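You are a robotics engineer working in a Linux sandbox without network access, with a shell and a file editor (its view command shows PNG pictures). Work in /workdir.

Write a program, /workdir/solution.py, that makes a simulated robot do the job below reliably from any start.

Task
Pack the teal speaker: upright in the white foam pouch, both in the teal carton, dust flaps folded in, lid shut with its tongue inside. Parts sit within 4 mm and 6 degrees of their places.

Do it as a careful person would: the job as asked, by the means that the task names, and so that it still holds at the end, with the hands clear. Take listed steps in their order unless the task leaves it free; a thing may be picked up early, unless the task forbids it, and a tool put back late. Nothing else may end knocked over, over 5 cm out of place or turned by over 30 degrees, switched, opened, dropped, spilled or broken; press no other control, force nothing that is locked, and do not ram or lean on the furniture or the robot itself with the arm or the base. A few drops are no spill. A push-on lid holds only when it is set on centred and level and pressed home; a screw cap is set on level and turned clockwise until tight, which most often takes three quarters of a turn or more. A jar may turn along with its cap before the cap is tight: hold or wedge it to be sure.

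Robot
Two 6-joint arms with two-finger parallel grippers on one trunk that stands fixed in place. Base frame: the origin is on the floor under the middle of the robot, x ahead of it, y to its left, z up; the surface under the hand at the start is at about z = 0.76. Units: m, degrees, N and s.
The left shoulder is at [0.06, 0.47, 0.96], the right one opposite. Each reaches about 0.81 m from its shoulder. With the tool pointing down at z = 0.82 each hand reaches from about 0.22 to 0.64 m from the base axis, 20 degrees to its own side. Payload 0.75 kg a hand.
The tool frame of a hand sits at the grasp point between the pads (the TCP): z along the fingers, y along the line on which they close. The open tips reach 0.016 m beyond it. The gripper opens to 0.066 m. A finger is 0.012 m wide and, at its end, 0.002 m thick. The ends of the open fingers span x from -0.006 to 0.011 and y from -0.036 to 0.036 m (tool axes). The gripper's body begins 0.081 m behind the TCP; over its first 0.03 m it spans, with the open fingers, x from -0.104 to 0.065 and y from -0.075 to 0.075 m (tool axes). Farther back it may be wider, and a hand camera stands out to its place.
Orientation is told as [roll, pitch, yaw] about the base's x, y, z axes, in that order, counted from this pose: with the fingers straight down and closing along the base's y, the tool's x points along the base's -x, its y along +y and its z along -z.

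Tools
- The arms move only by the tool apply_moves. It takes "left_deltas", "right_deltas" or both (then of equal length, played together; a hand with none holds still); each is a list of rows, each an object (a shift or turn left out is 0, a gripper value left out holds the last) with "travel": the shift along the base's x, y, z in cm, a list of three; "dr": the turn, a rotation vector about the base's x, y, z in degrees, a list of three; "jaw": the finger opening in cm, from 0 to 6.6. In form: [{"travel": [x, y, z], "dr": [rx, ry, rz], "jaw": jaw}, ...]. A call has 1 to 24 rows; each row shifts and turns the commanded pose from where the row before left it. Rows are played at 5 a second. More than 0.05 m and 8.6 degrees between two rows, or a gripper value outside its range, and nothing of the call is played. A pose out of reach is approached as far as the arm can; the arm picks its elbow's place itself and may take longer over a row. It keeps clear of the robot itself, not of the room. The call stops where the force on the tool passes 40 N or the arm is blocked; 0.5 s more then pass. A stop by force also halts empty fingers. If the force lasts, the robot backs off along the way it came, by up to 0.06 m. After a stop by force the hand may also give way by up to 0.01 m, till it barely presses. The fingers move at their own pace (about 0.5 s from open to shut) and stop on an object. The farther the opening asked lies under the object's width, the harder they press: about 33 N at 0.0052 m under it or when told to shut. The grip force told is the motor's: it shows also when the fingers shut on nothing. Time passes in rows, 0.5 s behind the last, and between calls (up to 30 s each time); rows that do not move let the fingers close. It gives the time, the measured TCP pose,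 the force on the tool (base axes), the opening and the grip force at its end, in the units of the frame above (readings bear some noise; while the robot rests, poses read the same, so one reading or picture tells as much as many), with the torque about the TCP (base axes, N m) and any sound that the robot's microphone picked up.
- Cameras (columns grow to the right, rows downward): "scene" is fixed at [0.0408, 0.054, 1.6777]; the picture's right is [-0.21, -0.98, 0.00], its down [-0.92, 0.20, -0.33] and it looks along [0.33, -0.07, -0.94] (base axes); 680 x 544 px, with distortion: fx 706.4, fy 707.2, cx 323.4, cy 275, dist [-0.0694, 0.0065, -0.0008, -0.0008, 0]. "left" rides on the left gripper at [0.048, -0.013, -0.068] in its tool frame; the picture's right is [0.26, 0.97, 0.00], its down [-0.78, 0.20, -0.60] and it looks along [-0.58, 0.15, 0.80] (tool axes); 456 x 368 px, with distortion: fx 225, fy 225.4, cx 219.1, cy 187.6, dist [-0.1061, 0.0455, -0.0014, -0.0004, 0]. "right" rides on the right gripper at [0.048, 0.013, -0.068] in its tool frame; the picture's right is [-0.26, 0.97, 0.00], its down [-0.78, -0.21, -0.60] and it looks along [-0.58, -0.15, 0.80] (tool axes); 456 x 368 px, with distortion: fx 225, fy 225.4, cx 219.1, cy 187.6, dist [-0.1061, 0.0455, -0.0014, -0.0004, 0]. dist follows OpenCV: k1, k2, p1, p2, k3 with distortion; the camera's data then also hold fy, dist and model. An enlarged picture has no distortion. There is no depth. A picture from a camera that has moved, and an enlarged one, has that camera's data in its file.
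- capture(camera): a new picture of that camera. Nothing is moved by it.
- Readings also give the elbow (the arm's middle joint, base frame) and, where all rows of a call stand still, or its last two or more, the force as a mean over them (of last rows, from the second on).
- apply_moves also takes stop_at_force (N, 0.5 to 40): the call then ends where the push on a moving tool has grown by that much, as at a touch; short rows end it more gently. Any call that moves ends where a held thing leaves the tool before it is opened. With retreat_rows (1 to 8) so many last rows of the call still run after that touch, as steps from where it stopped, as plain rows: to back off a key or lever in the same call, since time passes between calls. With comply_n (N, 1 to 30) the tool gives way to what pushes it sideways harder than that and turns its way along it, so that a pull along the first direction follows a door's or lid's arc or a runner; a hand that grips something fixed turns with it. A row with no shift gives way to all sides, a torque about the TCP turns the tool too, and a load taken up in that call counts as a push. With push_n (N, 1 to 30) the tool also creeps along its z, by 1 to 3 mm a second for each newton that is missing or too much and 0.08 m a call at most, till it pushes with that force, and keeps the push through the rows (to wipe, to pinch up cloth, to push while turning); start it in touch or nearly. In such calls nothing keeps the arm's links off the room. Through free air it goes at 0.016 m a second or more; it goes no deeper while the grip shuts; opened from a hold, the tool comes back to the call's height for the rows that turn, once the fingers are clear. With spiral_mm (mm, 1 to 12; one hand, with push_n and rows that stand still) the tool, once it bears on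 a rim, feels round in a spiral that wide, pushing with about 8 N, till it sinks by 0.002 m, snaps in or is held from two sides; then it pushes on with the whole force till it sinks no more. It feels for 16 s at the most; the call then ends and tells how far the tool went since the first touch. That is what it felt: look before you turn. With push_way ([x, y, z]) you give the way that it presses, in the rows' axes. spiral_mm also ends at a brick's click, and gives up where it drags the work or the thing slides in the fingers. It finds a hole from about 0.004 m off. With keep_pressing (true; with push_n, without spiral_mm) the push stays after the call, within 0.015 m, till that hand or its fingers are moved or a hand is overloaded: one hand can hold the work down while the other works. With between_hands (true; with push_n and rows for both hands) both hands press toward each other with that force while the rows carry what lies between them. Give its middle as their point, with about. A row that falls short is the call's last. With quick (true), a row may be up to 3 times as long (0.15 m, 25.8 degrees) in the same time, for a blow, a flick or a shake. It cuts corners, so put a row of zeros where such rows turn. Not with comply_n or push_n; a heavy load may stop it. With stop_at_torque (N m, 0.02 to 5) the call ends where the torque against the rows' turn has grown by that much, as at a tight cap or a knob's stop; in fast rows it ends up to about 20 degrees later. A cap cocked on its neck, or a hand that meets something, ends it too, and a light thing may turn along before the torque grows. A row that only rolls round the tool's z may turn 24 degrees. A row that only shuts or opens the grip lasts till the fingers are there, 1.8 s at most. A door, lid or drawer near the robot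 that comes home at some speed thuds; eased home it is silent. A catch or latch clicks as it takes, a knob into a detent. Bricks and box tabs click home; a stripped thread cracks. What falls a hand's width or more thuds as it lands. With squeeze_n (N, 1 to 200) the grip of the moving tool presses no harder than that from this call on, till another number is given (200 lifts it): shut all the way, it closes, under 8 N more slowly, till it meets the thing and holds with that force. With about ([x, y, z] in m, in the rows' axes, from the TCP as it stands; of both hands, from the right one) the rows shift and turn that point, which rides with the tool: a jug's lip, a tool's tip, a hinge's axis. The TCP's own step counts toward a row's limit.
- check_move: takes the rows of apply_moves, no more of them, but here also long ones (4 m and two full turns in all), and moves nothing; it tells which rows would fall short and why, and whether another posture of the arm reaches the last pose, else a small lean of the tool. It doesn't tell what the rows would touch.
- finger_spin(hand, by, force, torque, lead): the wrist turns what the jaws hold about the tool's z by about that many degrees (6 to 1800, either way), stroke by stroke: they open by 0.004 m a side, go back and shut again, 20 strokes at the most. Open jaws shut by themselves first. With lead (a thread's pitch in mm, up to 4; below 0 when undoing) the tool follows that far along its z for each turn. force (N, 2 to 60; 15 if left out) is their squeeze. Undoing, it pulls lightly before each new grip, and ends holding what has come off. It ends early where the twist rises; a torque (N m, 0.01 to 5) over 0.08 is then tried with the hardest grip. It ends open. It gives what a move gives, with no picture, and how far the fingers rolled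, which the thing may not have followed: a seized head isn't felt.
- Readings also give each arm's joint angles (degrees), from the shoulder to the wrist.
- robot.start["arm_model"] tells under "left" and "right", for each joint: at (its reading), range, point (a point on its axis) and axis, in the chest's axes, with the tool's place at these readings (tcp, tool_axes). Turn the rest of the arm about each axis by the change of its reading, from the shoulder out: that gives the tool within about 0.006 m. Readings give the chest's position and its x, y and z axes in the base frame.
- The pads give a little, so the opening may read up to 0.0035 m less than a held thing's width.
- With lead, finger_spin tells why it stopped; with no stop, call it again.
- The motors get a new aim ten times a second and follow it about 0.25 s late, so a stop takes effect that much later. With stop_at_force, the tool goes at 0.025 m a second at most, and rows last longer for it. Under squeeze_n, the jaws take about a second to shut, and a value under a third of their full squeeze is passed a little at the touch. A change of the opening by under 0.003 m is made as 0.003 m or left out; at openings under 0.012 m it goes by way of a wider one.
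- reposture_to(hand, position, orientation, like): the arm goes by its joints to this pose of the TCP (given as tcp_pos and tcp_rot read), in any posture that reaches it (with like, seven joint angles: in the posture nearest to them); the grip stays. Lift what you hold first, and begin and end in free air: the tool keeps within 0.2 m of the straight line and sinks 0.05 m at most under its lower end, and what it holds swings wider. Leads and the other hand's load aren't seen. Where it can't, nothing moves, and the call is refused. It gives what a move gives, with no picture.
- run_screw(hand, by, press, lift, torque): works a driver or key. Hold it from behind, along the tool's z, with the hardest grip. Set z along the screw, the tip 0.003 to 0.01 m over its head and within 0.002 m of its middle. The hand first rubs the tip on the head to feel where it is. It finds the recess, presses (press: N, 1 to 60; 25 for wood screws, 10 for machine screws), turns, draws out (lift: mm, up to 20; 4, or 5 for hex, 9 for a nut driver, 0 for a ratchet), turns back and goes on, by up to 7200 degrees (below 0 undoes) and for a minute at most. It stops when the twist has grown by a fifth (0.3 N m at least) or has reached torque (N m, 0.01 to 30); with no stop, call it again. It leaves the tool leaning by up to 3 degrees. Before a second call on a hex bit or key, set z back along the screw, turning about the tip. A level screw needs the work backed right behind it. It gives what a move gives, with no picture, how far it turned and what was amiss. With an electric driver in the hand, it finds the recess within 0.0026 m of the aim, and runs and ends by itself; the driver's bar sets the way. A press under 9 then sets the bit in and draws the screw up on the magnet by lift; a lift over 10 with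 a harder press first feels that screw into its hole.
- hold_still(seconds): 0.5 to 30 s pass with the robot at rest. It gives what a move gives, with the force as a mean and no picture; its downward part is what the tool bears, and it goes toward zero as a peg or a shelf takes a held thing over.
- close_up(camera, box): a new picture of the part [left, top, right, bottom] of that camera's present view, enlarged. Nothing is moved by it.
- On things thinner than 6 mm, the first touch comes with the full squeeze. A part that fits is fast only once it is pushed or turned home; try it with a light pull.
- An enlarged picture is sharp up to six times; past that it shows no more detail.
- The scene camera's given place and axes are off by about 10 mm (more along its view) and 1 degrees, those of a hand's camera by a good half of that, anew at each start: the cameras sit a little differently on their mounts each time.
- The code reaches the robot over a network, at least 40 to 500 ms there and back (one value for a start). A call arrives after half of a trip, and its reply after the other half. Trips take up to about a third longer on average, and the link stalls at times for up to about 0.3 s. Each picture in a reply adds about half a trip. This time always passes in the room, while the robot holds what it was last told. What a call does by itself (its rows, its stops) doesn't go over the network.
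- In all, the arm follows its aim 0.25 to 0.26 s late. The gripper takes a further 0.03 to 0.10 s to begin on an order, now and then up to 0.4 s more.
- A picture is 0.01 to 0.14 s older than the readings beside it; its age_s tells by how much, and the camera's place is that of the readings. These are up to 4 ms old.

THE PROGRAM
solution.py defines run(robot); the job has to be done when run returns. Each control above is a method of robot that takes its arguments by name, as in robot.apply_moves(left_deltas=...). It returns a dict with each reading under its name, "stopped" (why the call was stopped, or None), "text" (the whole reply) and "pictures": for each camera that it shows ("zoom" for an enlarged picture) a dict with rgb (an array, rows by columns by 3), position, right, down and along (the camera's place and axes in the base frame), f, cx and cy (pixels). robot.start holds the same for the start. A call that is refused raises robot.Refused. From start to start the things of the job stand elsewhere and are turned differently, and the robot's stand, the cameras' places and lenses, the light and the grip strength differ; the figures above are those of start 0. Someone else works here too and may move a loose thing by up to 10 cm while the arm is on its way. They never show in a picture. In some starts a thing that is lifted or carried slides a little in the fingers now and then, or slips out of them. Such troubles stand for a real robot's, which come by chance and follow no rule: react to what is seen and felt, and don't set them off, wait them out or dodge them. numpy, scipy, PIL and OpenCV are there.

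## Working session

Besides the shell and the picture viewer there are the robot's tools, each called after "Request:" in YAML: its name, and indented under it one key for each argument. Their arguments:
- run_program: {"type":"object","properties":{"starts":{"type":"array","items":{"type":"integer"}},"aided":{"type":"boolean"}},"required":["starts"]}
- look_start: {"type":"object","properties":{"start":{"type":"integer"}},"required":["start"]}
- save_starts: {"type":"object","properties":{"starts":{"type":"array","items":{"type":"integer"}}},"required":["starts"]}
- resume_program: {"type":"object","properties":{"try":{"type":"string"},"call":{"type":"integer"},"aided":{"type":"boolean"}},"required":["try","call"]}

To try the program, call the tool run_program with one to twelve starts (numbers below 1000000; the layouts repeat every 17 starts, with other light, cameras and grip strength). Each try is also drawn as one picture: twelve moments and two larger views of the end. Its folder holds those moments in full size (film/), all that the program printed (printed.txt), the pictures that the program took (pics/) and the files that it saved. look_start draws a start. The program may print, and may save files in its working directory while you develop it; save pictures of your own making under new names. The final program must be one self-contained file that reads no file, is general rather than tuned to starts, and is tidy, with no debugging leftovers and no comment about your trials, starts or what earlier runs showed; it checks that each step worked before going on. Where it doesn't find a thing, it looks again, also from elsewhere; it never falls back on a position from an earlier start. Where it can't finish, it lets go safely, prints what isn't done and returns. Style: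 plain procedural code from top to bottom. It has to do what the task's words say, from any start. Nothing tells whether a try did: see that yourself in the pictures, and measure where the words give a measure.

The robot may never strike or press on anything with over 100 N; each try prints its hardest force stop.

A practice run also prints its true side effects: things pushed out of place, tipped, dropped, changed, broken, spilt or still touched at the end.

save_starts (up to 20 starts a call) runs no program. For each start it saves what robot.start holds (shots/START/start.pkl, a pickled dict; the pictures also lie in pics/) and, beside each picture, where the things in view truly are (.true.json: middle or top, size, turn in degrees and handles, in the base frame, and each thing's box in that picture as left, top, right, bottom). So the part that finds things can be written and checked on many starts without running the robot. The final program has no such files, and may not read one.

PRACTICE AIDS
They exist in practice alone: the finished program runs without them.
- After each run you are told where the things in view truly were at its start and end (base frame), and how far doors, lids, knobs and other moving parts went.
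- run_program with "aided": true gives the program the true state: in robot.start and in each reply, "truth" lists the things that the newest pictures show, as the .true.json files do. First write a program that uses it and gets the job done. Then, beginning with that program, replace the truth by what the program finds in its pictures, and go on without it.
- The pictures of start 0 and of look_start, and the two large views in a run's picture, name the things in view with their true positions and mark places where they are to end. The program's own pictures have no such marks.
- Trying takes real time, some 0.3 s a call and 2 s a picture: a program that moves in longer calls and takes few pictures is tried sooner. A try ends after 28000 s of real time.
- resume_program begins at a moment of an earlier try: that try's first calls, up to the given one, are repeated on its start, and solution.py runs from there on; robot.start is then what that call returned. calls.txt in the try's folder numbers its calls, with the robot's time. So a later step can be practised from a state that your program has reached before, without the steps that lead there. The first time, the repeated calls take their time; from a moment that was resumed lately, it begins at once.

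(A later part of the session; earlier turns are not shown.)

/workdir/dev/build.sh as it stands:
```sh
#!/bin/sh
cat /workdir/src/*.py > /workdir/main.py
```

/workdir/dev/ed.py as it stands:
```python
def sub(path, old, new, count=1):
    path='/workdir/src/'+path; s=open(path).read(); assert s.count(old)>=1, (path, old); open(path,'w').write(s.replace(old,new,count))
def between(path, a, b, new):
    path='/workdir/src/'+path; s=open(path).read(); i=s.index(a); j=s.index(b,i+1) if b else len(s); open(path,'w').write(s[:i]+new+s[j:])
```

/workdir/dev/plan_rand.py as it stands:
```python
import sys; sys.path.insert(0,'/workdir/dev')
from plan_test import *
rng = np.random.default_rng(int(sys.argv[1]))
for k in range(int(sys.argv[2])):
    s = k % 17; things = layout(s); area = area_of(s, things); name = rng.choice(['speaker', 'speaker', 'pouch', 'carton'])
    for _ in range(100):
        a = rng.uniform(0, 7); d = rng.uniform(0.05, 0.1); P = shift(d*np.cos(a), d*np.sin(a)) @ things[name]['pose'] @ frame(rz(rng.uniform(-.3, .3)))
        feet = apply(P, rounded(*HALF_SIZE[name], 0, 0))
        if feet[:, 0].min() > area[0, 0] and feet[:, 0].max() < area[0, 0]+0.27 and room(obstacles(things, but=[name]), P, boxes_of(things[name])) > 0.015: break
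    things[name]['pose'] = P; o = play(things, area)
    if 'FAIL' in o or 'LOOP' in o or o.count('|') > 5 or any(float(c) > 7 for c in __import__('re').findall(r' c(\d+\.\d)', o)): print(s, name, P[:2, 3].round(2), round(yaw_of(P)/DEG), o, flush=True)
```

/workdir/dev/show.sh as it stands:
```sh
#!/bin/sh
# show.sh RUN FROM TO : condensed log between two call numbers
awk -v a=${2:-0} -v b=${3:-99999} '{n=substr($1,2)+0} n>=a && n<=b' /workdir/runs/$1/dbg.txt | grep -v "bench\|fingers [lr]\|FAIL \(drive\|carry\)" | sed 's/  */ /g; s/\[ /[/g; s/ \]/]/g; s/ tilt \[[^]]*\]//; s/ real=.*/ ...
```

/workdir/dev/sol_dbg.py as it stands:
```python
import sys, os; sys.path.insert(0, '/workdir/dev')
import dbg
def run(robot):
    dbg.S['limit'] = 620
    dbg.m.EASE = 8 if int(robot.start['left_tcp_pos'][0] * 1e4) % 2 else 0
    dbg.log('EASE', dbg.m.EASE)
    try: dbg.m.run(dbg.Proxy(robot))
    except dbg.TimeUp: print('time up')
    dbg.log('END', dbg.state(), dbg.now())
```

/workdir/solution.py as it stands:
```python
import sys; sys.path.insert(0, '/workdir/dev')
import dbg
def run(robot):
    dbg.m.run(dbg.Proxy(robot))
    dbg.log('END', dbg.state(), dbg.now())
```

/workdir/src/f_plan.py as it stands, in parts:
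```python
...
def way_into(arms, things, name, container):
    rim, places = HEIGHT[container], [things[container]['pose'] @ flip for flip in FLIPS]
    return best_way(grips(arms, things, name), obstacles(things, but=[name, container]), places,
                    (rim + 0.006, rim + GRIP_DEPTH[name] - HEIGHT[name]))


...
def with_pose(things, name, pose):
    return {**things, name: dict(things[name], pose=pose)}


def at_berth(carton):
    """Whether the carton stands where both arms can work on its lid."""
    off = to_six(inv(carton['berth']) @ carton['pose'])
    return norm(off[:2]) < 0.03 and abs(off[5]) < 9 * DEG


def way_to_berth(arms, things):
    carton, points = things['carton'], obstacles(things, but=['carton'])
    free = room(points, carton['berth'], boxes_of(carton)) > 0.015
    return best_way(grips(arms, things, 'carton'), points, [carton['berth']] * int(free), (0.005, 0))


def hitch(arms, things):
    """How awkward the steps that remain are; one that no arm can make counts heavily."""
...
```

```bash
cd /workdir; python3 - <<'E'
import sys; sys.path.insert(0,'/workdir/dev')
from ed import *
between('f_plan.py', "def hitch", "def free_places", '''def hitch(arms, things):
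    """How awkward the steps that remain are; a next step that no arm can make counts heavily."""
    cost, most = (min(way_into(arms, things, 'speaker', 'pouch')[0], 60), 8) if 'speaker' in things else (0, 20)
    if not at_berth(things['carton']):
        cost += min(way_to_berth(arms, things)[0] / 4, most)
        things = with_pose(things, 'carton', things['carton']['berth'])
    return cost + (min(way_into(arms, things, 'pouch', 'carton')[0], most) if 'pouch' in things else 0)


''')
E
sh dev/build.sh; python3 dev/plan_test.py | cut -c1-170; (python3 dev/plan_rand.py 1 51 > /tmp/p1.txt &  python3 dev/plan_rand.py 3 51 > /tmp/p2.txt; wait); cat /tmp/p1.txt /tmp/p2.txt | cut -c1-220
```

```text
0  | spe>pou r p10 c1.5 | pou>(0.26,-0.06,-90) r p0 | car>(0.35,+0.14,5) l p0 | pou>car l p0 c0.3 [0.5s]
1  | spe>pou r p0 c2.0 | pou>(0.38,-0.05,180) r p0 | car>(0.39,+0.14,5) l p0 | pou>car l p20 c3.3 [0.5s]
2  | spe>(0.25,+0.07,-90) l p20 | spe>pou r p0 c1.4 | pou>(0.26,-0.15,90) r p0 | car>(0.35,+0.14,5) l p0 | pou>car l p20 c3.0 [6.0s]
3  | spe>pou r p10 c2.1 | pou>(0.29,-0.05,150) r p0 | pou>car l p0 c0.3 [0.4s]
4  | spe>pou r p10 c2.7 | pou>(0.38,-0.04,0) r p20 | car>(0.39,+0.14,5) l p0 | pou>car l p20 c4.2 [0.5s]
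5  | spe>pou r p10 c2.6 | pou>(0.33,-0.05,180) r p0 | car>(0.35,+0.14,5) l p0 | pou>car l p10 c1.8 [0.5s]
6  | spe>pou r p0 c0.5 | pou>(0.33,-0.06,0) r p0 | car>(0.35,+0.14,5) l p0 | pou>car l p10 c2.2 [0.5s]
7  | spe>pou r p20 c5.2 | pou>(0.26,-0.06,90) r p20 | car>(0.35,+0.14,5) l p0 | pou>car l p0 c0.3 [0.4s]
8  | spe>pou r p10 c1.8 | pou>(0.26,-0.06,-90) r p0 | car>(0.35,+0.14,5) l p0 | pou>car l p0 c0.3 [0.4s]
9  | spe>pou r p0 c0.4 | pou>(0.26,-0.06,90) r p0 | car>(0.35,+0.14,5) l p0 | pou>car l p0 c0.3 [0.4s]
10  | spe>pou r p10 c1.7 | pou>(0.31,-0.05,-90) r p0 | car>(0.35,+0.14,5) l p0 | pou>car l p0 c1.9 [0.5s]
11  | spe>pou r p10 c1.8 | pou>(0.26,-0.06,90) r p10 | car>(0.35,+0.14,5) l p0 | pou>car l p0 c0.3 [0.5s]
12  | spe>pou r p10 c1.6 | pou>(0.26,-0.06,-90) r p20 | car>(0.35,+0.14,5) l p0 | pou>car l p0 c0.3 [0.5s]
13  | spe>pou r p10 c2.4 | pou>(0.38,-0.06,0) r p10 | car>(0.39,+0.14,5) l p0 | pou>car l p20 c3.3 [0.5s]
14  | spe>pou r p10 c2.2 | pou>(0.33,-0.06,0) r p0 | car>(0.35,+0.14,5) l p0 | pou>car l p10 c2.4 [0.4s]
15  | pou>(0.31,-0.08,-90) r p0 | spe>pou r p20 c3.7 | car>(0.35,+0.14,5) l p0 | pou>car l p10 c1.5 [0.7s]
16  | spe>pou r p20 c5.5 | pou>(0.26,-0.05,-90) r p20 | car>(0.35,+0.14,5) l p0 | pou>car l p0 c0.3 [0.4s]
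2 carton [0.29 0.01] 40  | car>(0.28,+0.01,-60) l p0 | spe>(0.45,-0.01,-90) l p20 | spe>pou r p10 c1.3 | pou>(0.42,-0.05,180) r p0 | car>(0.35,+0.14,5) l p0 | pou>car l p20 c5.6 [14.4s]
15 speaker [ 0.47 -0.07] 112  | car>(0.33,+0.08,-60) l p0 | car>(0.33,+0.08,-60) l p0 | car>(0.33,+0.08,-60) l p0 | car>(0.33,+0.08,-60) l p0 | car>(0.33,+0.08,-60) l p0 | car>(0.33,+0.08,-60) l p0 | car>(0.33,+0.08,-60)
2 carton [ 0.34 -0.09] 41  | car>(0.26,+0.04,90) r p0 | pou>(0.28,-0.14,120) r p0 | spe>pou r p20 c7.3 | car>(0.35,+0.14,5) l p0 | pou>car l p20 c2.8 [17.4s]
2 carton [0.35 0.05] 65  | car>(0.26,-0.04,90) l p0 | spe>(0.45,-0.01,-90) l p20 | spe>pou r p10 c1.3 | pou>(0.44,-0.05,0) r p0 | car>(0.35,+0.14,5) l p0 | pou>(0.28,-0.07,0) r p0 | pou>car l p0 c0.9 [18.8s]
15 speaker [ 0.58 -0.02] 115  | pou>(0.31,-0.08,-90) r p0 | car>(0.35,+0.14,5) l p0 | car>(0.35,+0.14,5) l p0 | pou>(0.31,-0.08,-90) r p0 | car>(0.35,+0.14,5) l p0 | pou>(0.31,-0.08,-90) r p0 | car>(0.35,+0.14,5) l p0 | 
```

```bash
cd /workdir; cp dev/sol_dbg.py solution.py
```

```text
(no output)
```

Request:
run_program:
  starts: [0,1,2,4,5,6,7,15]
  aided: true

```text
start 0: the program ran to its end; ended at 621 s after 309 calls; force stops 0; side effects: gift lid is still touched; picture: runs/033_start0/film.png
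truly, at the start (base frame, m): teal carton middle [0.386, 0.155, 0.819], turned -56.0 degrees; white foam pouch middle [0.435, -0.034, 0.805], turned 177.0 degrees; teal speaker middle [0.297, -0.122, 0.808], turned 43.0 degrees; right teal dust flap middle [0.347, 0.21, 0.889], turned to 132.0 degrees (shut 0.0, open 90.0); teal carton lid middle [0.337, 0.122, 0.899], turned to 140.1 degrees (shut 0.0, open 90.0); tongue of the teal carton middle [0.32, 0.111, 0.926], turned to 100.0 degrees (shut 90.0, open 0.0); left teal dust flap middle [0.422, 0.098, 0.889], turned to 132.0 degrees (shut 0.0, open 90.0); right dust flap middle [0.621, 0.268, 0.894], turned to 90.0 degrees (shut 0.0, open 90.0); tuck flap middle [0.653, 0.213, 0.952], turned to 12.0 degrees (shut 90.0, open 0.0); left dust flap middle [0.623, 0.156, 0.894], turned to 90.0 degrees (shut 0.0, open 90.0); volume knob middle [0.554, 0.083, 0.85], turned to 60.0 degrees (shut 0.0, open 120.0); carton lid middle [0.655, 0.213, 0.911], turned to 90.0 degrees (shut 0.0, open 90.0); volume knob middle [0.565, -0.157, 0.85], turned to 60.0 degrees (shut 0.0, open 120.0); power key middle [0.557, 0.056, 0.846], slid to -0.0 (shut 0.0, open 0.002); power key middle [0.562, -0.064, 0.846], slid to -0.0 (shut 0.0, open 0.002); volume knob middle [0.563, -0.037, 0.85], turned to 60.0 degrees (shut 0.0, open 120.0)
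truly, at the end (base frame, m): teal carton middle [0.353, 0.135, 0.819], turned 3.0 degrees; white foam pouch middle [0.352, 0.135, 0.809], turned 3.0 degrees; teal speaker middle [0.349, 0.137, 0.816], turned -177.0 degrees; teal carton lid middle [0.353, 0.131, 0.89], turned to 21.4 degrees (shut 0.0, open 90.0); tongue of the teal carton middle [0.351, 0.168, 0.897], turned to 67.0 degrees (shut 90.0, open 0.0); left teal dust flap middle [0.391, 0.135, 0.877], turned to 3.7 degrees (shut 0.0, open 90.0); right teal dust flap middle [0.314, 0.131, 0.877], turned to 3.7 degrees (shut 0.0, open 90.0); volume knob middle [0.554, 0.083, 0.85], turned to 60.0 degrees (shut 0.0, open 120.0); power key middle [0.557, 0.056, 0.846], slid to -0.0 (shut 0.0, open 0.002); portable speaker middle [0.555, 0.059, 0.802], turned -86.0 degrees; carrying strap middle [0.558, 0.014, 0.809], turned to -0.0 degrees (shut 0.0, open 180.0); left dust flap middle [0.623, 0.156, 0.894], turned to 90.0 degrees (shut 0.0, open 90.0); volume knob middle [0.563, -0.037, 0.85], turned to 60.0 degrees (shut 0.0, open 120.0); right dust flap middle [0.621, 0.268, 0.894], turned to 90.0 degrees (shut 0.0, open 90.0); speaker carton middle [0.621, 0.212, 0.819], turned 91.0 degrees; power key middle [0.562, -0.064, 0.846], slid to -0.0 (shut 0.0, open 0.002)
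truly, parts that move: right teal dust flap turns from 0 (shut) to 90 (open) degrees: 132 at the start, -0 to 132.2 on the way, 3.7 at the end; teal carton lid turns from 0 (shut) to 90 (open) degrees: 140.1 at the start, -0 to 142.8 on the way, 21.4 at the end; tongue of the teal carton turns from 90 (shut) to 0 (open) degrees: 100 at the start, 38.6 to 110 on the way, 67 at the end; left teal dust flap turns from 0 (shut) to 90 (open) degrees: 132 at the start, -0 to 132.1 on the way, 3.7 at the end; right dust flap turns from 0 (shut) to 90 (open) degrees: 90 at the start, 90 to 90 on the way, 90 at the end; tuck flap turns from 90 (shut) to 0 (open) degrees: 12 at the start, 12 to 12 on the way, 12 at the end; left dust flap turns from 0 (shut) to 90 (open) degrees: 90 at the start, 90 to 90 on the way, 90 at the end; volume knob turns from 0 (shut) to 120 (open) degrees: 60 at the start, 60 to 60 on the way, 60 at the end
Going on from a new look: the lid does not stay shut
time up

start 1: the program ran to its end; ended at 621 s after 355 calls; force stops 0; side effects: gift lid is still touched; picture: runs/033_start1/film.png
truly, at the start (base frame, m): teal carton middle [0.46, 0.149, 0.819], turned -169.0 degrees; white foam pouch middle [0.416, -0.03, 0.805], turned 156.0 degrees; teal speaker middle [0.42, -0.175, 0.808], turned -88.0 degrees; volume knob middle [0.665, -0.207, 0.85], turned to 60.0 degrees (shut 0.0, open 120.0); power key middle [0.662, -0.114, 0.846], slid to -0.0 (shut 0.0, open 0.002); left teal dust flap middle [0.394, 0.138, 0.889], turned to 132.0 degrees (shut 0.0, open 90.0); power key middle [0.667, -0.234, 0.846], slid to -0.0 (shut 0.0, open 0.002); volume knob middle [0.663, -0.087, 0.85], turned to 60.0 degrees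 (shut 0.0, open 120.0); carrying strap middle [0.655, -0.156, 0.809], turned to -0.0 degrees (shut 0.0, open 180.0); portable speaker middle [0.66, -0.112, 0.802], turned -96.0 degrees; check scale middle [0.46, -0.43, 0.769], turned -90.0 degrees; portable speaker middle [0.665, -0.232, 0.802], turned -87.0 degrees; power key middle [0.657, 0.006, 0.846], slid to -0.0 (shut 0.0, open 0.002); volume knob middle [0.654, 0.033, 0.85], turned to 60.0 degrees (shut 0.0, open 120.0); check scale tare button middle [0.374, -0.485, 0.779], slid to -0.0 (shut 0.0, open 0.002); right teal dust flap middle [0.525, 0.165, 0.889], turned to 132.0 degrees (shut 0.0, open 90.0)
truly, at the end (base frame, m): teal carton middle [0.408, 0.139, 0.819], turned 5.0 degrees; white foam pouch middle [0.406, 0.139, 0.809], turned -176.0 degrees; teal speaker middle [0.402, 0.139, 0.816], turned -176.0 degrees; teal carton lid middle [0.408, 0.136, 0.889], turned to 19.5 degrees (shut 0.0, open 90.0); tongue of the teal carton middle [0.405, 0.172, 0.895], turned to 67.2 degrees (shut 90.0, open 0.0); right teal dust flap middle [0.369, 0.134, 0.877], turned to 3.4 degrees (shut 0.0, open 90.0); volume knob middle [0.654, 0.033, 0.85], turned to 60.0 degrees (shut 0.0, open 120.0); power key middle [0.657, 0.006, 0.846], slid to -0.0 (shut 0.0, open 0.002); portable speaker middle [0.655, 0.008, 0.802], turned -86.0 degrees; left dust flap middle [0.723, 0.106, 0.894], turned to 90.0 degrees (shut 0.0, open 90.0); right dust flap middle [0.721, 0.218, 0.894], turned to 90.0 degrees (shut 0.0, open 90.0); speaker carton middle [0.721, 0.162, 0.819], turned 91.0 degrees; volume knob middle [0.663, -0.087, 0.85], turned to 60.0 degrees (shut 0.0, open 120.0); carton lid middle [0.755, 0.162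, 0.911], turned to 90.0 degrees (shut 0.0, open 90.0); tuck flap middle [0.753, 0.162, 0.952], turned to 12.0 degrees (shut 90.0, open 0.0); power key middle [0.662, -0.114, 0.846], slid to -0.0 (shut 0.0, open 0.002)
truly, parts that move: volume knob turns from 0 (shut) to 120 (open) degrees: 60 at the start, 60 to 60 on the way, 60 at the end; power key slides from 0 (shut) to 2 (open) mm: -0 at the start, -0 to -0 on the way, -0 at the end; left teal dust flap turns from 0 (shut) to 90 (open) degrees: 132 at the start, -0 to 132 on the way, 3.7 at the end; volume knob turns from 0 (shut) to 120 (open) degrees: 60 at the start, 60 to 60 on the way, 60 at the end; carrying strap turns from 0 (shut) to 180 (open) degrees: -0 at the start, -0 to -0 on the way, -0 at the end; volume knob turns from 0 (shut) to 120 (open) degrees: 60 at the start, 60 to 60 on the way, 60 at the end; check scale tare button slides from 0 (shut) to 2 (open) mm: -0 at the start, -0 to -0 on the way, -0 at the end; right teal dust flap turns from 0 (shut) to 90 (open) degrees: 132 at the start, -0 to 132.1 on the way, 3.4 at the end
Going on from a new look: the lid does not stay shut
Going on from a new look: the lid does not stay shut
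time up

start 2: the program ran to its end; ended at 620 s after 356 calls; force stops 0; side effects: none; picture: runs/033_start2/film.png
truly, at the start (base frame, m): teal carton middle [0.35, -0.005, 0.819], turned 48.0 degrees; white foam pouch middle [0.447, -0.164, 0.805], turned 30.0 degrees; teal speaker middle [0.473, 0.044, 0.808], turned -103.0 degrees; right teal dust flap middle [0.306, -0.056, 0.889], turned to 132.0 degrees (shut 0.0, open 90.0); tongue of the teal carton middle [0.408, -0.058, 0.926], turned to 100.0 degrees (shut 90.0, open 0.0); left teal dust flap middle [0.396, 0.044, 0.889], turned to 132.0 degrees (shut 0.0, open 90.0); teal carton lid middle [0.394, -0.044, 0.899], turned to 140.1 degrees (shut 0.0, open 90.0); volume knob middle [0.554, -0.067, 0.85], turned to 60.0 degrees (shut 0.0, open 120.0); power key middle [0.557, -0.094, 0.846], slid to -0.0 (shut 0.0, open 0.002); volume knob middle [0.563, -0.187, 0.85], turned to 60.0 degrees (shut 0.0, open 120.0); power key middle [0.562, -0.214, 0.846], slid to -0.0 (shut 0.0, open 0.002); right dust flap middle [0.621, 0.118, 0.894], turned to 90.0 degrees (shut 0.0, open 90.0); tuck flap middle [0.653, 0.062, 0.952], turned to 12.0 degrees (shut 90.0, open 0.0); carrying strap middle [0.558, -0.136, 0.809], turned to -0.0 degrees (shut 0.0, open 180.0); left dust flap middle [0.623, 0.006, 0.894], turned to 90.0 degrees (shut 0.0, open 90.0); portable speaker middle [0.555, -0.092, 0.802], turned -86.0 degrees
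truly, at the end (base frame, m): teal carton middle [0.346, 0.121, 0.819], turned 4.0 degrees; white foam pouch middle [0.345, 0.119, 0.809], turned 5.0 degrees; teal speaker middle [0.342, 0.118, 0.816], turned -175.0 degrees; check scale middle [0.36, -0.53, 0.769], turned -90.0 degrees; check scale tare button middle [0.274, -0.585, 0.779], slid to -0.0 (shut 0.0, open 0.002); power key middle [0.567, -0.334, 0.846], slid to -0.0 (shut 0.0, open 0.002); volume knob middle [0.565, -0.307, 0.85], turned to 60.0 degrees (shut 0.0, open 120.0); tongue of the teal carton middle [0.344, 0.151, 0.906], turned to 65.1 degrees (shut 90.0, open 0.0); portable speaker middle [0.565, -0.332, 0.802], turned -87.0 degrees; teal carton lid middle [0.346, 0.115, 0.894], turned to 29.6 degrees (shut 0.0, open 90.0); right teal dust flap middle [0.308, 0.116, 0.878], turned to 5.1 degrees (shut 0.0, open 90.0); left teal dust flap middle [0.385, 0.122, 0.878], turned to 5.1 degrees (shut 0.0, open 90.0); power key middle [0.562, -0.214, 0.846], slid to -0.0 (shut 0.0, open 0.002); scrap of tape middle [0.583, 0.323, 0.76], turned -48.0 degrees
truly, parts that move: right teal dust flap turns from 0 (shut) to 90 (open) degrees: 132 at the start, -0 to 132.1 on the way, 5.1 at the end; tongue of the teal carton turns from 90 (shut) to 0 (open) degrees: 100 at the start, 36.7 to 110 on the way, 65.1 at the end; left teal dust flap turns from 0 (shut) to 90 (open) degrees: 132 at the start, 0.2 to 132 on the way, 5.1 at the end; teal carton lid turns from 0 (shut) to 90 (open) degrees: 140.1 at the start, -0 to 143.2 on the way, 29.6 at the end; volume knob turns from 0 (shut) to 120 (open) degrees: 60 at the start, 60 to 60 on the way, 60 at the end; power key slides from 0 (shut) to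 2 (open) mm: -0 at the start, -0 to -0 on the way, -0 at the end; volume knob turns from 0 (shut) to 120 (open) degrees: 60 at the start, 60 to 60 on the way, 60 at the end; right dust flap turns from 0 (shut) to 90 (open) degrees: 90 at the start, 90 to 90 on the way, 90 at the end
Going on from a new look: the lid does not stay shut
Going on from a new look: the lid does not stay shut
time up

start 4: the program ran to its end; ended at 623 s after 317 calls; force stops 0; side effects: none; picture: runs/033_start4/film.png
truly, at the start (base frame, m): teal carton middle [0.448, 0.146, 0.819], turned 41.0 degrees; white foam pouch middle [0.443, -0.04, 0.805], turned 119.0 degrees; teal speaker middle [0.398, -0.178, 0.808], turned 163.0 degrees; right teal dust flap middle [0.398, 0.1, 0.889], turned to 132.0 degrees (shut 0.0, open 90.0); tongue of the teal carton middle [0.5, 0.087, 0.926], turned to 100.0 degrees (shut 90.0, open 0.0); teal carton lid middle [0.487, 0.102, 0.899], turned to 140.1 degrees (shut 0.0, open 90.0); left teal dust flap middle [0.499, 0.189, 0.889], turned to 132.0 degrees (shut 0.0, open 90.0)
truly, at the end (base frame, m): teal carton middle [0.414, 0.146, 0.819], turned 6.0 degrees; check scale tare button middle [0.374, -0.485, 0.779], slid to -0.0 (shut 0.0, open 0.002); check scale middle [0.46, -0.43, 0.769], turned -90.0 degrees; tongue of the teal carton middle [0.411, 0.176, 0.907], turned to 65.3 degrees (shut 90.0, open 0.0); right teal dust flap middle [0.376, 0.14, 0.878], turned to 5.1 degrees (shut 0.0, open 90.0); teal carton lid middle [0.415, 0.141, 0.894], turned to 29.6 degrees (shut 0.0, open 90.0); left teal dust flap middle [0.453, 0.149, 0.878], turned to 5.1 degrees (shut 0.0, open 90.0)
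truly, parts that move: right teal dust flap turns from 0 (shut) to 90 (open) degrees: 132 at the start, -0 to 132.1 on the way, 5.1 at the end; tongue of the teal carton turns from 90 (shut) to 0 (open) degrees: 100 at the start, 36.2 to 109.5 on the way, 65.3 at the end; teal carton lid turns from 0 (shut) to 90 (open) degrees: 140.1 at the start, -0 to 142.4 on the way, 29.6 at the end; left teal dust flap turns from 0 (shut) to 90 (open) degrees: 132 at the start, -0 to 132 on the way, 5.1 at the end; check scale tare button slides from 0 (shut) to 2 (open) mm: -0 at the start, -0 to -0 on the way, -0 at the end; volume knob turns from 0 (shut) to 120 (open) degrees: 60 at the start, 60 to 60 on the way, 60 at the end; power key slides from 0 (shut) to 2 (open) mm: -0 at the start, -0 to -0 on the way, -0 at the end; volume knob turns from 0 (shut) to 120 (open) degrees: 60 at the start, 60 to 60 on the way, 60 at the end
Going on from a new look: the lid does not stay shut
Going on from a new look: the lid does not stay shut
time up

start 5: the program ran to its end; ended at 620 s after 302 calls; force stops 0; side effects: none; picture: runs/033_start5/film.png
truly, at the start (base frame, m): teal carton middle [0.398, 0.143, 0.819], turned 32.0 degrees; white foam pouch middle [0.481, -0.149, 0.805], turned -92.0 degrees; teal speaker middle [0.348, -0.042, 0.808], turned 95.0 degrees; left teal dust flap middle [0.456, 0.177, 0.889], turned to 132.0 degrees (shut 0.0, open 90.0); right teal dust flap middle [0.342, 0.106, 0.889], turned to 132.0 degrees (shut 0.0, open 90.0); tongue of the teal carton middle [0.44, 0.076, 0.926], turned to 100.0 degrees (shut 90.0, open 0.0); teal carton lid middle [0.429, 0.093, 0.899], turned to 140.1 degrees (shut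 0.0, open 90.0); power key middle [0.612, -0.064, 0.846], slid to -0.0 (shut 0.0, open 0.002); volume knob middle [0.613, -0.037, 0.85], turned to 60.0 degrees (shut 0.0, open 120.0); volume knob middle [0.615, -0.157, 0.85], turned to 60.0 degrees (shut 0.0, open 120.0); volume knob middle [0.604, 0.083, 0.85], turned to 60.0 degrees (shut 0.0, open 120.0); carrying strap middle [0.605, -0.106, 0.809], turned to -0.0 degrees (shut 0.0, open 180.0); power key middle [0.617, -0.184, 0.846], slid to -0.0 (shut 0.0, open 0.002); portable speaker middle [0.61, -0.061, 0.802], turned -96.0 degrees; right dust flap middle [0.671, 0.268, 0.894], turned to 90.0 degrees (shut 0.0, open 90.0); power key middle [0.607, 0.056, 0.846], slid to -0.0 (shut 0.0, open 0.002)
truly, at the end (base frame, m): teal carton middle [0.361, 0.141, 0.819], turned 6.0 degrees; white foam pouch middle [0.359, 0.142, 0.809], turned -173.0 degrees; teal speaker middle [0.355, 0.141, 0.816], turned -174.0 degrees; check scale tare button middle [0.324, -0.435, 0.779], slid to -0.0 (shut 0.0, open 0.002); check scale middle [0.41, -0.38, 0.769], turned -90.0 degrees; tongue of the teal carton middle [0.357, 0.171, 0.907], turned to 65.5 degrees (shut 90.0, open 0.0); teal carton lid middle [0.361, 0.135, 0.895], turned to 29.7 degrees (shut 0.0, open 90.0); right teal dust flap middle [0.322, 0.135, 0.878], turned to 5.1 degrees (shut 0.0, open 90.0); left teal dust flap middle [0.399, 0.144, 0.878], turned to 5.1 degrees (shut 0.0, open 90.0); scrap of tape middle [0.633, 0.473, 0.76], turned -48.0 degrees
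truly, parts that move: left teal dust flap turns from 0 (shut) to 90 (open) degrees: 132 at the start, -0 to 132 on the way, 5.1 at the end; right teal dust flap turns from 0 (shut) to 90 (open) degrees: 132 at the start, -0 to 132.1 on the way, 5.1 at the end; tongue of the teal carton turns from 90 (shut) to 0 (open) degrees: 100 at the start, 37.1 to 110 on the way, 65.5 at the end; teal carton lid turns from 0 (shut) to 90 (open) degrees: 140.1 at the start, -0 to 143.8 on the way, 29.7 at the end; power key slides from 0 (shut) to 2 (open) mm: -0 at the start, -0 to -0 on the way, -0 at the end; volume knob turns from 0 (shut) to 120 (open) degrees: 60 at the start, 60 to 60 on the way, 60 at the end; volume knob turns from 0 (shut) to 120 (open) degrees: 60 at the start, 60 to 60 on the way, 60 at the end; volume knob turns from 0 (shut) to 120 (open) degrees: 60 at the start, 60 to 60 on the way, 60 at the end
Going on from a new look: the lid does not stay shut
Going on from a new look: the lid does not stay shut
time up

start 6: the program ran to its end; ended at 620 s after 314 calls; force stops 0; side effects: gift lid is still touched; picture: runs/033_start6/film.png
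truly, at the start (base frame, m): teal carton middle [0.413, 0.133, 0.819], turned 36.0 degrees; white foam pouch middle [0.498, -0.176, 0.805], turned 42.0 degrees; teal speaker middle [0.349, -0.092, 0.808], turned -30.0 degrees; right teal dust flap middle [0.359, 0.092, 0.889], turned to 132.0 degrees (shut 0.0, open 90.0); tongue of the teal carton middle [0.459, 0.069, 0.926], turned to 100.0 degrees (shut 90.0, open 0.0); teal carton lid middle [0.448, 0.085, 0.899], turned to 140.1 degrees (shut 0.0, open 90.0); check scale tare button middle [0.324, -0.535, 0.779], slid to -0.0 (shut 0.0, open 0.002); left teal dust flap middle [0.468, 0.171, 0.889], turned to 132.0 degrees (shut 0.0, open 90.0); check scale middle [0.41, -0.48, 0.769], turned -90.0 degrees; volume knob middle [0.604, -0.017, 0.85], turned to 60.0 degrees (shut 0.0, open 120.0)
truly, at the end (base frame, m): teal carton middle [0.362, 0.137, 0.819], turned 5.0 degrees; white foam pouch middle [0.362, 0.136, 0.809], turned -176.0 degrees; teal speaker middle [0.362, 0.135, 0.816], turned -176.0 degrees; teal carton lid middle [0.362, 0.134, 0.89], turned to 21.2 degrees (shut 0.0, open 90.0); tongue of the teal carton middle [0.359, 0.17, 0.897], turned to 67.3 degrees (shut 90.0, open 0.0); left teal dust flap middle [0.401, 0.139, 0.877], turned to 3.7 degrees (shut 0.0, open 90.0); right teal dust flap middle [0.324, 0.132, 0.877], turned to 3.7 degrees (shut 0.0, open 90.0); volume knob middle [0.604, -0.017, 0.85], turned to 60.0 degrees (shut 0.0, open 120.0); power key middle [0.607, -0.044, 0.846], slid to -0.0 (shut 0.0, open 0.002); right dust flap middle [0.671, 0.168, 0.894], turned to 90.0 degrees (shut 0.0, open 90.0); portable speaker middle [0.605, -0.042, 0.802], turned -86.0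 degrees; left dust flap middle [0.673, 0.056, 0.894], turned to 90.0 degrees (shut 0.0, open 90.0); speaker carton middle [0.671, 0.112, 0.819], turned 91.0 degrees; carton lid middle [0.705, 0.112, 0.911], turned to 90.0 degrees (shut 0.0, open 90.0); tuck flap middle [0.703, 0.112, 0.952], turned to 12.0 degrees (shut 90.0, open 0.0); carrying strap middle [0.608, -0.086, 0.809], turned to -0.0 degrees (shut 0.0, open 180.0)
truly, parts that move: right teal dust flap turns from 0 (shut) to 90 (open) degrees: 132 at the start, -0 to 132.1 on the way, 3.7 at the end; tongue of the teal carton turns from 90 (shut) to 0 (open) degrees: 100 at the start, 39.7 to 110 on the way, 67.3 at the end; teal carton lid turns from 0 (shut) to 90 (open) degrees: 140.1 at the start, -0 to 143.6 on the way, 21.2 at the end; check scale tare button slides from 0 (shut) to 2 (open) mm: -0 at the start, -0 to -0 on the way, -0 at the end; left teal dust flap turns from 0 (shut) to 90 (open) degrees: 132 at the start, -0 to 132 on the way, 3.7 at the end; volume knob turns from 0 (shut) to 120 (open) degrees: 60 at the start, 60 to 60 on the way, 60 at the end; power key slides from 0 (shut) to 2 (open) mm: -0 at the start, -0 to -0 on the way, -0 at the end; carrying strap turns from 0 (shut) to 180 (open) degrees: -0 at the start, -0 to -0 on the way, -0 at the end
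Going on from a new look: the pouch is not where it was seen before
Going on from a new look: the lid does not stay shut
Going on from a new look: the lid does not stay shut
time up

start 7: the program ran to its end; ended at 542 s after 301 calls; force stops 1, the hardest at 44 N; side effects: none; picture: runs/033_start7/film.png
truly, at the start (base frame, m): teal carton middle [0.346, 0.106, 0.819], turned -17.0 degrees; white foam pouch middle [0.45, -0.015, 0.805], turned 85.0 degrees; teal speaker middle [0.278, -0.084, 0.808], turned 126.0 degrees; right teal dust flap middle [0.281, 0.125, 0.889], turned to 132.0 degrees (shut 0.0, open 90.0); tongue of the teal carton middle [0.322, 0.031, 0.926], turned to 100.0 degrees (shut 90.0, open 0.0); teal carton lid middle [0.328, 0.05, 0.899], turned to 140.1 degrees (shut 0.0, open 90.0); left teal dust flap middle [0.41, 0.084, 0.889], turned to 132.0 degrees (shut 0.0, open 90.0); volume knob middle [0.563, -0.137, 0.85], turned to 60.0 degrees (shut 0.0, open 120.0); power key middle [0.562, -0.164, 0.846], slid to -0.0 (shut 0.0, open 0.002); power key middle [0.557, -0.044, 0.846], slid to -0.0 (shut 0.0, open 0.002); volume knob middle [0.554, -0.017, 0.85], turned to 60.0 degrees (shut 0.0, open 120.0); right dust flap middle [0.621, 0.168, 0.894], turned to 90.0 degrees (shut 0.0, open 90.0); carrying strap middle [0.558, -0.086, 0.809], turned to -0.0 degrees (shut 0.0, open 180.0); left dust flap middle [0.623, 0.056, 0.894], turned to 90.0 degrees (shut 0.0, open 90.0); volume knob middle [0.565, -0.257, 0.85], turned to 60.0 degrees (shut 0.0, open 120.0); portable speaker middle [0.56, -0.162, 0.802], turned -96.0 degrees
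truly, at the end (base frame, m): teal carton middle [0.356, 0.132, 0.819], turned 6.0 degrees; white foam pouch middle [0.354, 0.131, 0.809], turned -174.0 degrees; teal speaker middle [0.351, 0.132, 0.816], turned -174.0 degrees; check scale tare button middle [0.274, -0.535, 0.779], slid to -0.0 (shut 0.0, open 0.002); check scale middle [0.36, -0.48, 0.769], turned -90.0 degrees; tongue of the teal carton middle [0.352, 0.164, 0.87], turned to 87.8 degrees (shut 90.0, open 0.0); power key middle [0.567, -0.284, 0.846], slid to -0.0 (shut 0.0, open 0.002); carrying strap middle [0.567, -0.326, 0.809], turned to -0.0 degrees (shut 0.0, open 180.0); volume knob middle [0.565, -0.257, 0.85], turned to 60.0 degrees (shut 0.0, open 120.0); portable speaker middle [0.565, -0.282, 0.802], turned -87.0 degrees; teal carton lid middle [0.356, 0.13, 0.878], turned to 0.0 degrees (shut 0.0, open 90.0); right teal dust flap middle [0.317, 0.126, 0.877], turned to 0.6 degrees (shut 0.0, open 90.0); left teal dust flap middle [0.394, 0.134, 0.877], turned to 0.6 degrees (shut 0.0, open 90.0); scrap of tape middle [0.583, 0.373, 0.76], turned -48.0 degrees
truly, parts that move: right teal dust flap turns from 0 (shut) to 90 (open) degrees: 132 at the start, -0 to 132.3 on the way, 0.6 at the end; tongue of the teal carton turns from 90 (shut) to 0 (open) degrees: 100 at the start, 20 to 104.5 on the way, 87.8 at the end; teal carton lid turns from 0 (shut) to 90 (open) degrees: 140.1 at the start, -0 to 149.6 on the way, 0 at the end; left teal dust flap turns from 0 (shut) to 90 (open) degrees: 132 at the start, -0 to 132.2 on the way, 0.6 at the end; volume knob turns from 0 (shut) to 120 (open) degrees: 60 at the start, 60 to 60 on the way, 60 at the end; power key slides from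 0 (shut) to 2 (open) mm: -0 at the start, -0 to -0 on the way, -0 at the end; volume knob turns from 0 (shut) to 120 (open) degrees: 60 at the start, 60 to 60 on the way, 60 at the end; right dust flap turns from 0 (shut) to 90 (open) degrees: 90 at the start, 90 to 90 on the way, 90 at the end
Going on from a new look: the right arm was stopped: stopped in row 5 (right hand): the force on the tool passed its limit at 44 N (the readings are from after the stop); the commanded pose is now the measured one

start 15: the program ran to its end; ended at 621 s after 347 calls; force stops 0; side effects: gift lid is still touched; picture: runs/033_start15/film.png
truly, at the start (base frame, m): teal carton middle [0.471, 0.104, 0.819], turned -85.0 degrees; white foam pouch middle [0.407, -0.079, 0.805], turned 153.0 degrees; teal speaker middle [0.516, -0.052, 0.808], turned 100.0 degrees; tongue of the teal carton middle [0.392, 0.098, 0.926], turned to 100.0 degrees (shut 90.0, open 0.0); left teal dust flap middle [0.475, 0.037, 0.889], turned to 132.0 degrees (shut 0.0, open 90.0); teal carton lid middle [0.412, 0.1, 0.899], turned to 140.1 degrees (shut 0.0, open 90.0); power key middle [0.612, -0.064, 0.846], slid to -0.0 (shut 0.0, open 0.002); volume knob middle [0.615, -0.157, 0.85], turned to 60.0 degrees (shut 0.0, open 120.0); volume knob middle [0.613, -0.037, 0.85], turned to 60.0 degrees (shut 0.0, open 120.0); right teal dust flap middle [0.464, 0.171, 0.889], turned to 132.0 degrees (shut 0.0, open 90.0); power key middle [0.617, -0.184, 0.846], slid to -0.0 (shut 0.0, open 0.002); carrying strap middle [0.605, -0.106, 0.809], turned to -0.0 degrees (shut 0.0, open 180.0); portable speaker middle [0.61, -0.061, 0.802], turned -96.0 degrees; portable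 speaker middle [0.615, -0.181, 0.802], turned -87.0 degrees; power key middle [0.607, 0.056, 0.846], slid to -0.0 (shut 0.0, open 0.002); carrying strap middle [0.608, 0.014, 0.809], turned to -0.0 degrees (shut 0.0, open 180.0)
truly, at the end (base frame, m): teal carton middle [0.355, 0.133, 0.819], turned 7.0 degrees; white foam pouch middle [0.351, 0.131, 0.809], turned 7.0 degrees; teal speaker middle [0.347, 0.128, 0.816], turned -173.0 degrees; teal carton lid middle [0.355, 0.132, 0.878], turned to -0.0 degrees (shut 0.0, open 90.0); tongue of the teal carton middle [0.351, 0.166, 0.87], turned to 87.8 degrees (shut 90.0, open 0.0); right teal dust flap middle [0.317, 0.127, 0.877], turned to 0.6 degrees (shut 0.0, open 90.0); volume knob middle [0.604, 0.083, 0.85], turned to 60.0 degrees (shut 0.0, open 120.0); power key middle [0.607, 0.056, 0.846], slid to -0.0 (shut 0.0, open 0.002); portable speaker middle [0.605, 0.059, 0.802], turned -86.0 degrees; volume knob middle [0.613, -0.037, 0.85], turned to 60.0 degrees (shut 0.0, open 120.0); left dust flap middle [0.673, 0.156, 0.894], turned to 90.0 degrees (shut 0.0, open 90.0); right dust flap middle [0.671, 0.268, 0.894], turned to 90.0 degrees (shut 0.0, open 90.0); power key middle [0.612, -0.064, 0.846], slid to -0.0 (shut 0.0, open 0.002); portable speaker middle [0.61, -0.061, 0.802], turned -96.0 degrees; speaker carton middle [0.671, 0.212, 0.819], turned 91.0 degrees; tuck flap middle [0.703, 0.213, 0.952], turned to 12.0 degrees (shut 90.0, open 0.0)
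truly, parts that move: tongue of the teal carton turns from 90 (shut) to 0 (open) degrees: 100 at the start, 34.9 to 110 on the way, 87.8 at the end; left teal dust flap turns from 0 (shut) to 90 (open) degrees: 132 at the start, -0 to 132 on the way, 3.6 at the end; teal carton lid turns from 0 (shut) to 90 (open) degrees: 140.1 at the start, -0 to 143.3 on the way, -0 at the end; power key slides from 0 (shut) to 2 (open) mm: -0 at the start, -0 to -0 on the way, -0 at the end; volume knob turns from 0 (shut) to 120 (open) degrees: 60 at the start, 60 to 60 on the way, 60 at the end; volume knob turns from 0 (shut) to 120 (open) degrees: 60 at the start, 60 to 60 on the way, 60 at the end; right teal dust flap turns from 0 (shut) to 90 (open) degrees: 132 at the start, -0 to 132.1 on the way, 0.6 at the end; carrying strap turns from 0 (shut) to 180 (open) degrees: -0 at the start, -0 to -0 on the way, -0 at the end
Going on from a new look: the lid does not stay shut
Going on from a new look: the lid does not stay shut
time up
```

```bash
cd /workdir
W=200 sh dev/show.sh 033_start4 150 250 | grep -v "settle\|follow miss" | sed 's/change \[[^]]*\] //; s/vs truth \[[^]]*\] //' | cut -c1-200 | head -70
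```

```text
[151] look r carton fit 72 q0.76 folds [48.5 44.7 100.8 56.6] f+ 47.4 f- 39.3 lid 101.8 tongue 54.6
[153] CK get_behind_lid car [414, 147, 819] 6.0 t0 f+ 47.4 f- 39.3 lid 101.8 pou [415, 148, 809] 6.0 t0 spe [411, 149, 816] 6.0 t0 tongue 54.6 IN [-3.9 1.4 4. 0.] [1.1 0.9 4. 0.] t=302.4
[156] ! apply_moves None heard: thud, thud
[157] push 46.0 tips [1.4 -4.7 155.4] F [-10.2, -12.7, 0.2]
[158] CK lower_lid car [414, 147, 819] 6.0 t0 f+ 9.1 f- 9.1 lid 48.0 pou [415, 148, 809] 6.0 t0 spe [411, 149, 816] 6.0 t0 tongue 55.4 IN [-3.9 1.4 4. 0.] [1.1 0.9 4. 0.] t=319.2
[159] push 26.0 tips [1.7 6.5 143.] F [-7.2, -9.1, 2.1]
[161] look l carton fit 73 q0.73 folds [5.1 -0. 23.4 67.5] f+ 4.1 f- 4.1 lid 23.7 tongue 56.1
[161] watch lid 23.4 tips [1.8 67.4 142.1]
[162] push 23.6 tips [1.2 7.6 140.9] F [-9.3, -11.6, 2.0]
[163] look l carton fit 74 q0.69 folds [5.1 0. 21. 69.] f+ 3.7 f- 3.7 lid 21.3 tongue 56.2
[163] watch lid 21.0 tips [1.4 67.6 141.7]
[165] look l carton fit 75 q0.73 folds [5.1 0. 21. 67.2] f+ 3.7 f- 3.7 lid 21.3 tongue 56.3
[165] watch lid 21.0 tips [-0.2 50.2 130.9]
[166] ! apply_moves None heard: thud
[167] look l carton fit 76 q0.85 folds [9. 0.3 21.8 101.3] f+ 3.7 f- 3.7 lid 21.2 tongue 101.0
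[167] watch lid 21.8 tips [-1.1 31.8 119.4]
[168] push 6.9 tips [2.7 13.3 132.2] F [-8.7, -11.1, 3.8]
[169] look l carton fit 77 q0.77 folds [9. 0.3 7.2 100.1] f+ 1.5 f- 1.5 lid 6.4 tongue 107.8
[169] watch lid 7.2 tips [-0.8 32.4 118.1]
[170] CK tuck_tongue car [414, 147, 819] 6.0 t0 f+ 1.2 f- 1.2 lid 4.3 pou [415, 148, 809] 6.0 t0 spe [411, 149, 816] 6.0 t0 tongue 91.5 IN [-3.9 1.4 4. 0.] [1.1 0.9 4. 0.] t=340.9
[171] ! apply_moves None heard: thud, thud
[171] push -4.3 tips [3. 14.5 126.3] F [-3.8, -4.8, 7.1]
[172] ! apply_moves None heard: thud
[172] push 29.6 tips [0.1 6.8 144.1] F [10.9, 12.7, -3.7]
[174] look l carton fit 78 q0.70 folds [4.8 0.3 26.3 71.6] f+ 4.5 f- 4.5 lid 26.5 tongue 66.0
[174] watch lid 26.3 tips [0.2 65.9 150.8]
[175] push 24.3 tips [1.5 7.1 140.7] F [-8.8, -10.5, 2.3]
[176] look l carton fit 79 q0.63 folds [4.8 0.3 21.1 83.8] f+ 3.7 f- 3.7 lid 21.4 tongue 65.9
[176] watch lid 21.1 tips [-0.1 66. 150.7]
[179] look l carton fit 80 q0.68 folds [4.8 0.3 20.8 63.1] f+ 3.7 f- 3.7 lid 21.0 tongue 65.8
[179] watch lid 20.8 tips [-0.7 50. 129.1]
[180] ! apply_moves None heard: thud
[181] look l carton fit 81 q0.86 folds [9. 0.3 21.1 102.] f+ 3.6 f- 3.6 lid 20.6 tongue 101.9
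[181] watch lid 21.1 tips [-1.1 31.7 119.1]
[182] push 8.1 tips [2.9 12.3 133.2] F [-8.7, -13.2, 3.0]
[183] look l carton fit 82 q0.79 folds [9. 0.3 9.1 99.8] f+ 1.8 f- 1.8 lid 8.5 tongue 107.7
[183] watch lid 9.1 tips [-0.9 31.9 118.]
[184] CK tuck_tongue car [414, 147, 819] 6.0 t0 f+ 1.4 f- 1.4 lid 5.7 pou [415, 148, 809] 6.0 t0 spe [411, 149, 816] 6.0 t0 tongue 92.3 IN [-3.9 1.4 4. 0.] [1.1 0.9 4. 0.] t=364.8
[185] ! apply_moves None heard: thud, thud, thud, thud
[185] push -5.0 tips [2.9 14.8 126.2] F [-6.2, -7.7, 5.5]
[186] ! apply_moves None heard: thud
[186] push 30.3 tips [-0.3 6.8 144.4] F [10.3, 13.3, -3.9]
[188] look l carton fit 83 q0.75 folds [5. 0.3 26.9 74.5] f+ 4.6 f- 4.6 lid 27.1 tongue 66.1
[188] watch lid 26.9 tips [0.9 65.2 150.3]
[189] push 24.3 tips [1.9 6.9 140.5] F [-10.6, -12.5, 1.9]
[190] look l carton fit 84 q0.73 folds [5. 0.3 20.3 72.3] f+ 3.6 f- 3.6 lid 20.6 tongue 66.0
[190] watch lid 20.3 tips [0.6 65.3 150.2]
[193] look l carton fit 85 q0.74 folds [5. 0.3 20.6 71.7] f+ 3.6 f- 3.6 lid 20.8 tongue 65.8
[193] watch lid 20.6 tips [-0.4 50. 132.8]
[194] ! apply_moves None heard: thud
[195] look l carton fit 86 q0.89 folds [9. 0.3 21.3 101.2] f+ 3.6 f- 3.6 lid 20.8 tongue 100.9
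[195] watch lid 21.3 tips [-0.2 31.9 118.4]
[196] nudge [0.1 -1.4 3.]
[197] look l carton fit 87 q0.81 folds [9. 0.3 21.3 99.8] f+ 3.6 f- 3.6 lid 20.7 tongue 105.7
[197] watch lid 21.3 tips [-0.2 30.7 119.6]
[198] push 8.0 tips [2.8 12.3 132.6] F [-8.5, -10.8, 3.9]
[199] look l carton fit 88 q0.78 folds [9. 0.3 6.3 100.1] f+ 1.4 f- 1.4 lid 5.4 tongue 109.5
[199] watch lid 6.3 tips [0. 32.6 118.3]
[200] CK tuck_tongue car [414, 147, 819] 6.0 t0 f+ 1.3 f- 1.3 lid 4.9 pou [415, 148, 809] 6.0 t0 spe [411, 149, 816] 6.0 t0 tongue 91.9 IN [-3.9 1.4 4. 0.] [1.1 0.9 4. 0.] t=390.9
[201] ! apply_moves None heard: thud, thud
[201] push -2.3 tips [3.8 14.7 126.4] F [0.3, -0.5, 3.7]
[202] push 30.3 tips [0.2 5.8 143.4] F [10.2, 12.4, -3.9]
[204] look l carton fit 89 q0.79 folds [4.5 0.2 13.4 84.] f+ 2.4 f- 2.4 lid 12.5 tongue 94.6
[204] watch lid 13.4 tips [0.1 61.4 149.2]
[205] push 35.3 tips [-0.5 4.1 145.3] F [-9.0, -11.3, 0.5]
[206] look l carton fit 90 q0.70 folds [4.5 0.2 13.5 99.9] f+ 2.4 f- 2.4 lid 12.5 tongue 94.6
[206] watch lid 13.5 tips [0.1 61.5 149.3]
[207] push 40.3 tips [1.6 1. 150.3] F [11.0, 13.6, -3.8]
[208] look l carton fit 91 q0.75 folds [4.5 0.1 13.5 99.9] f+ 2.4 f- 2.4 lid 12.5 tongue 94.6
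[208] watch lid 13.5 tips [0.1 61.5 149.4]
```

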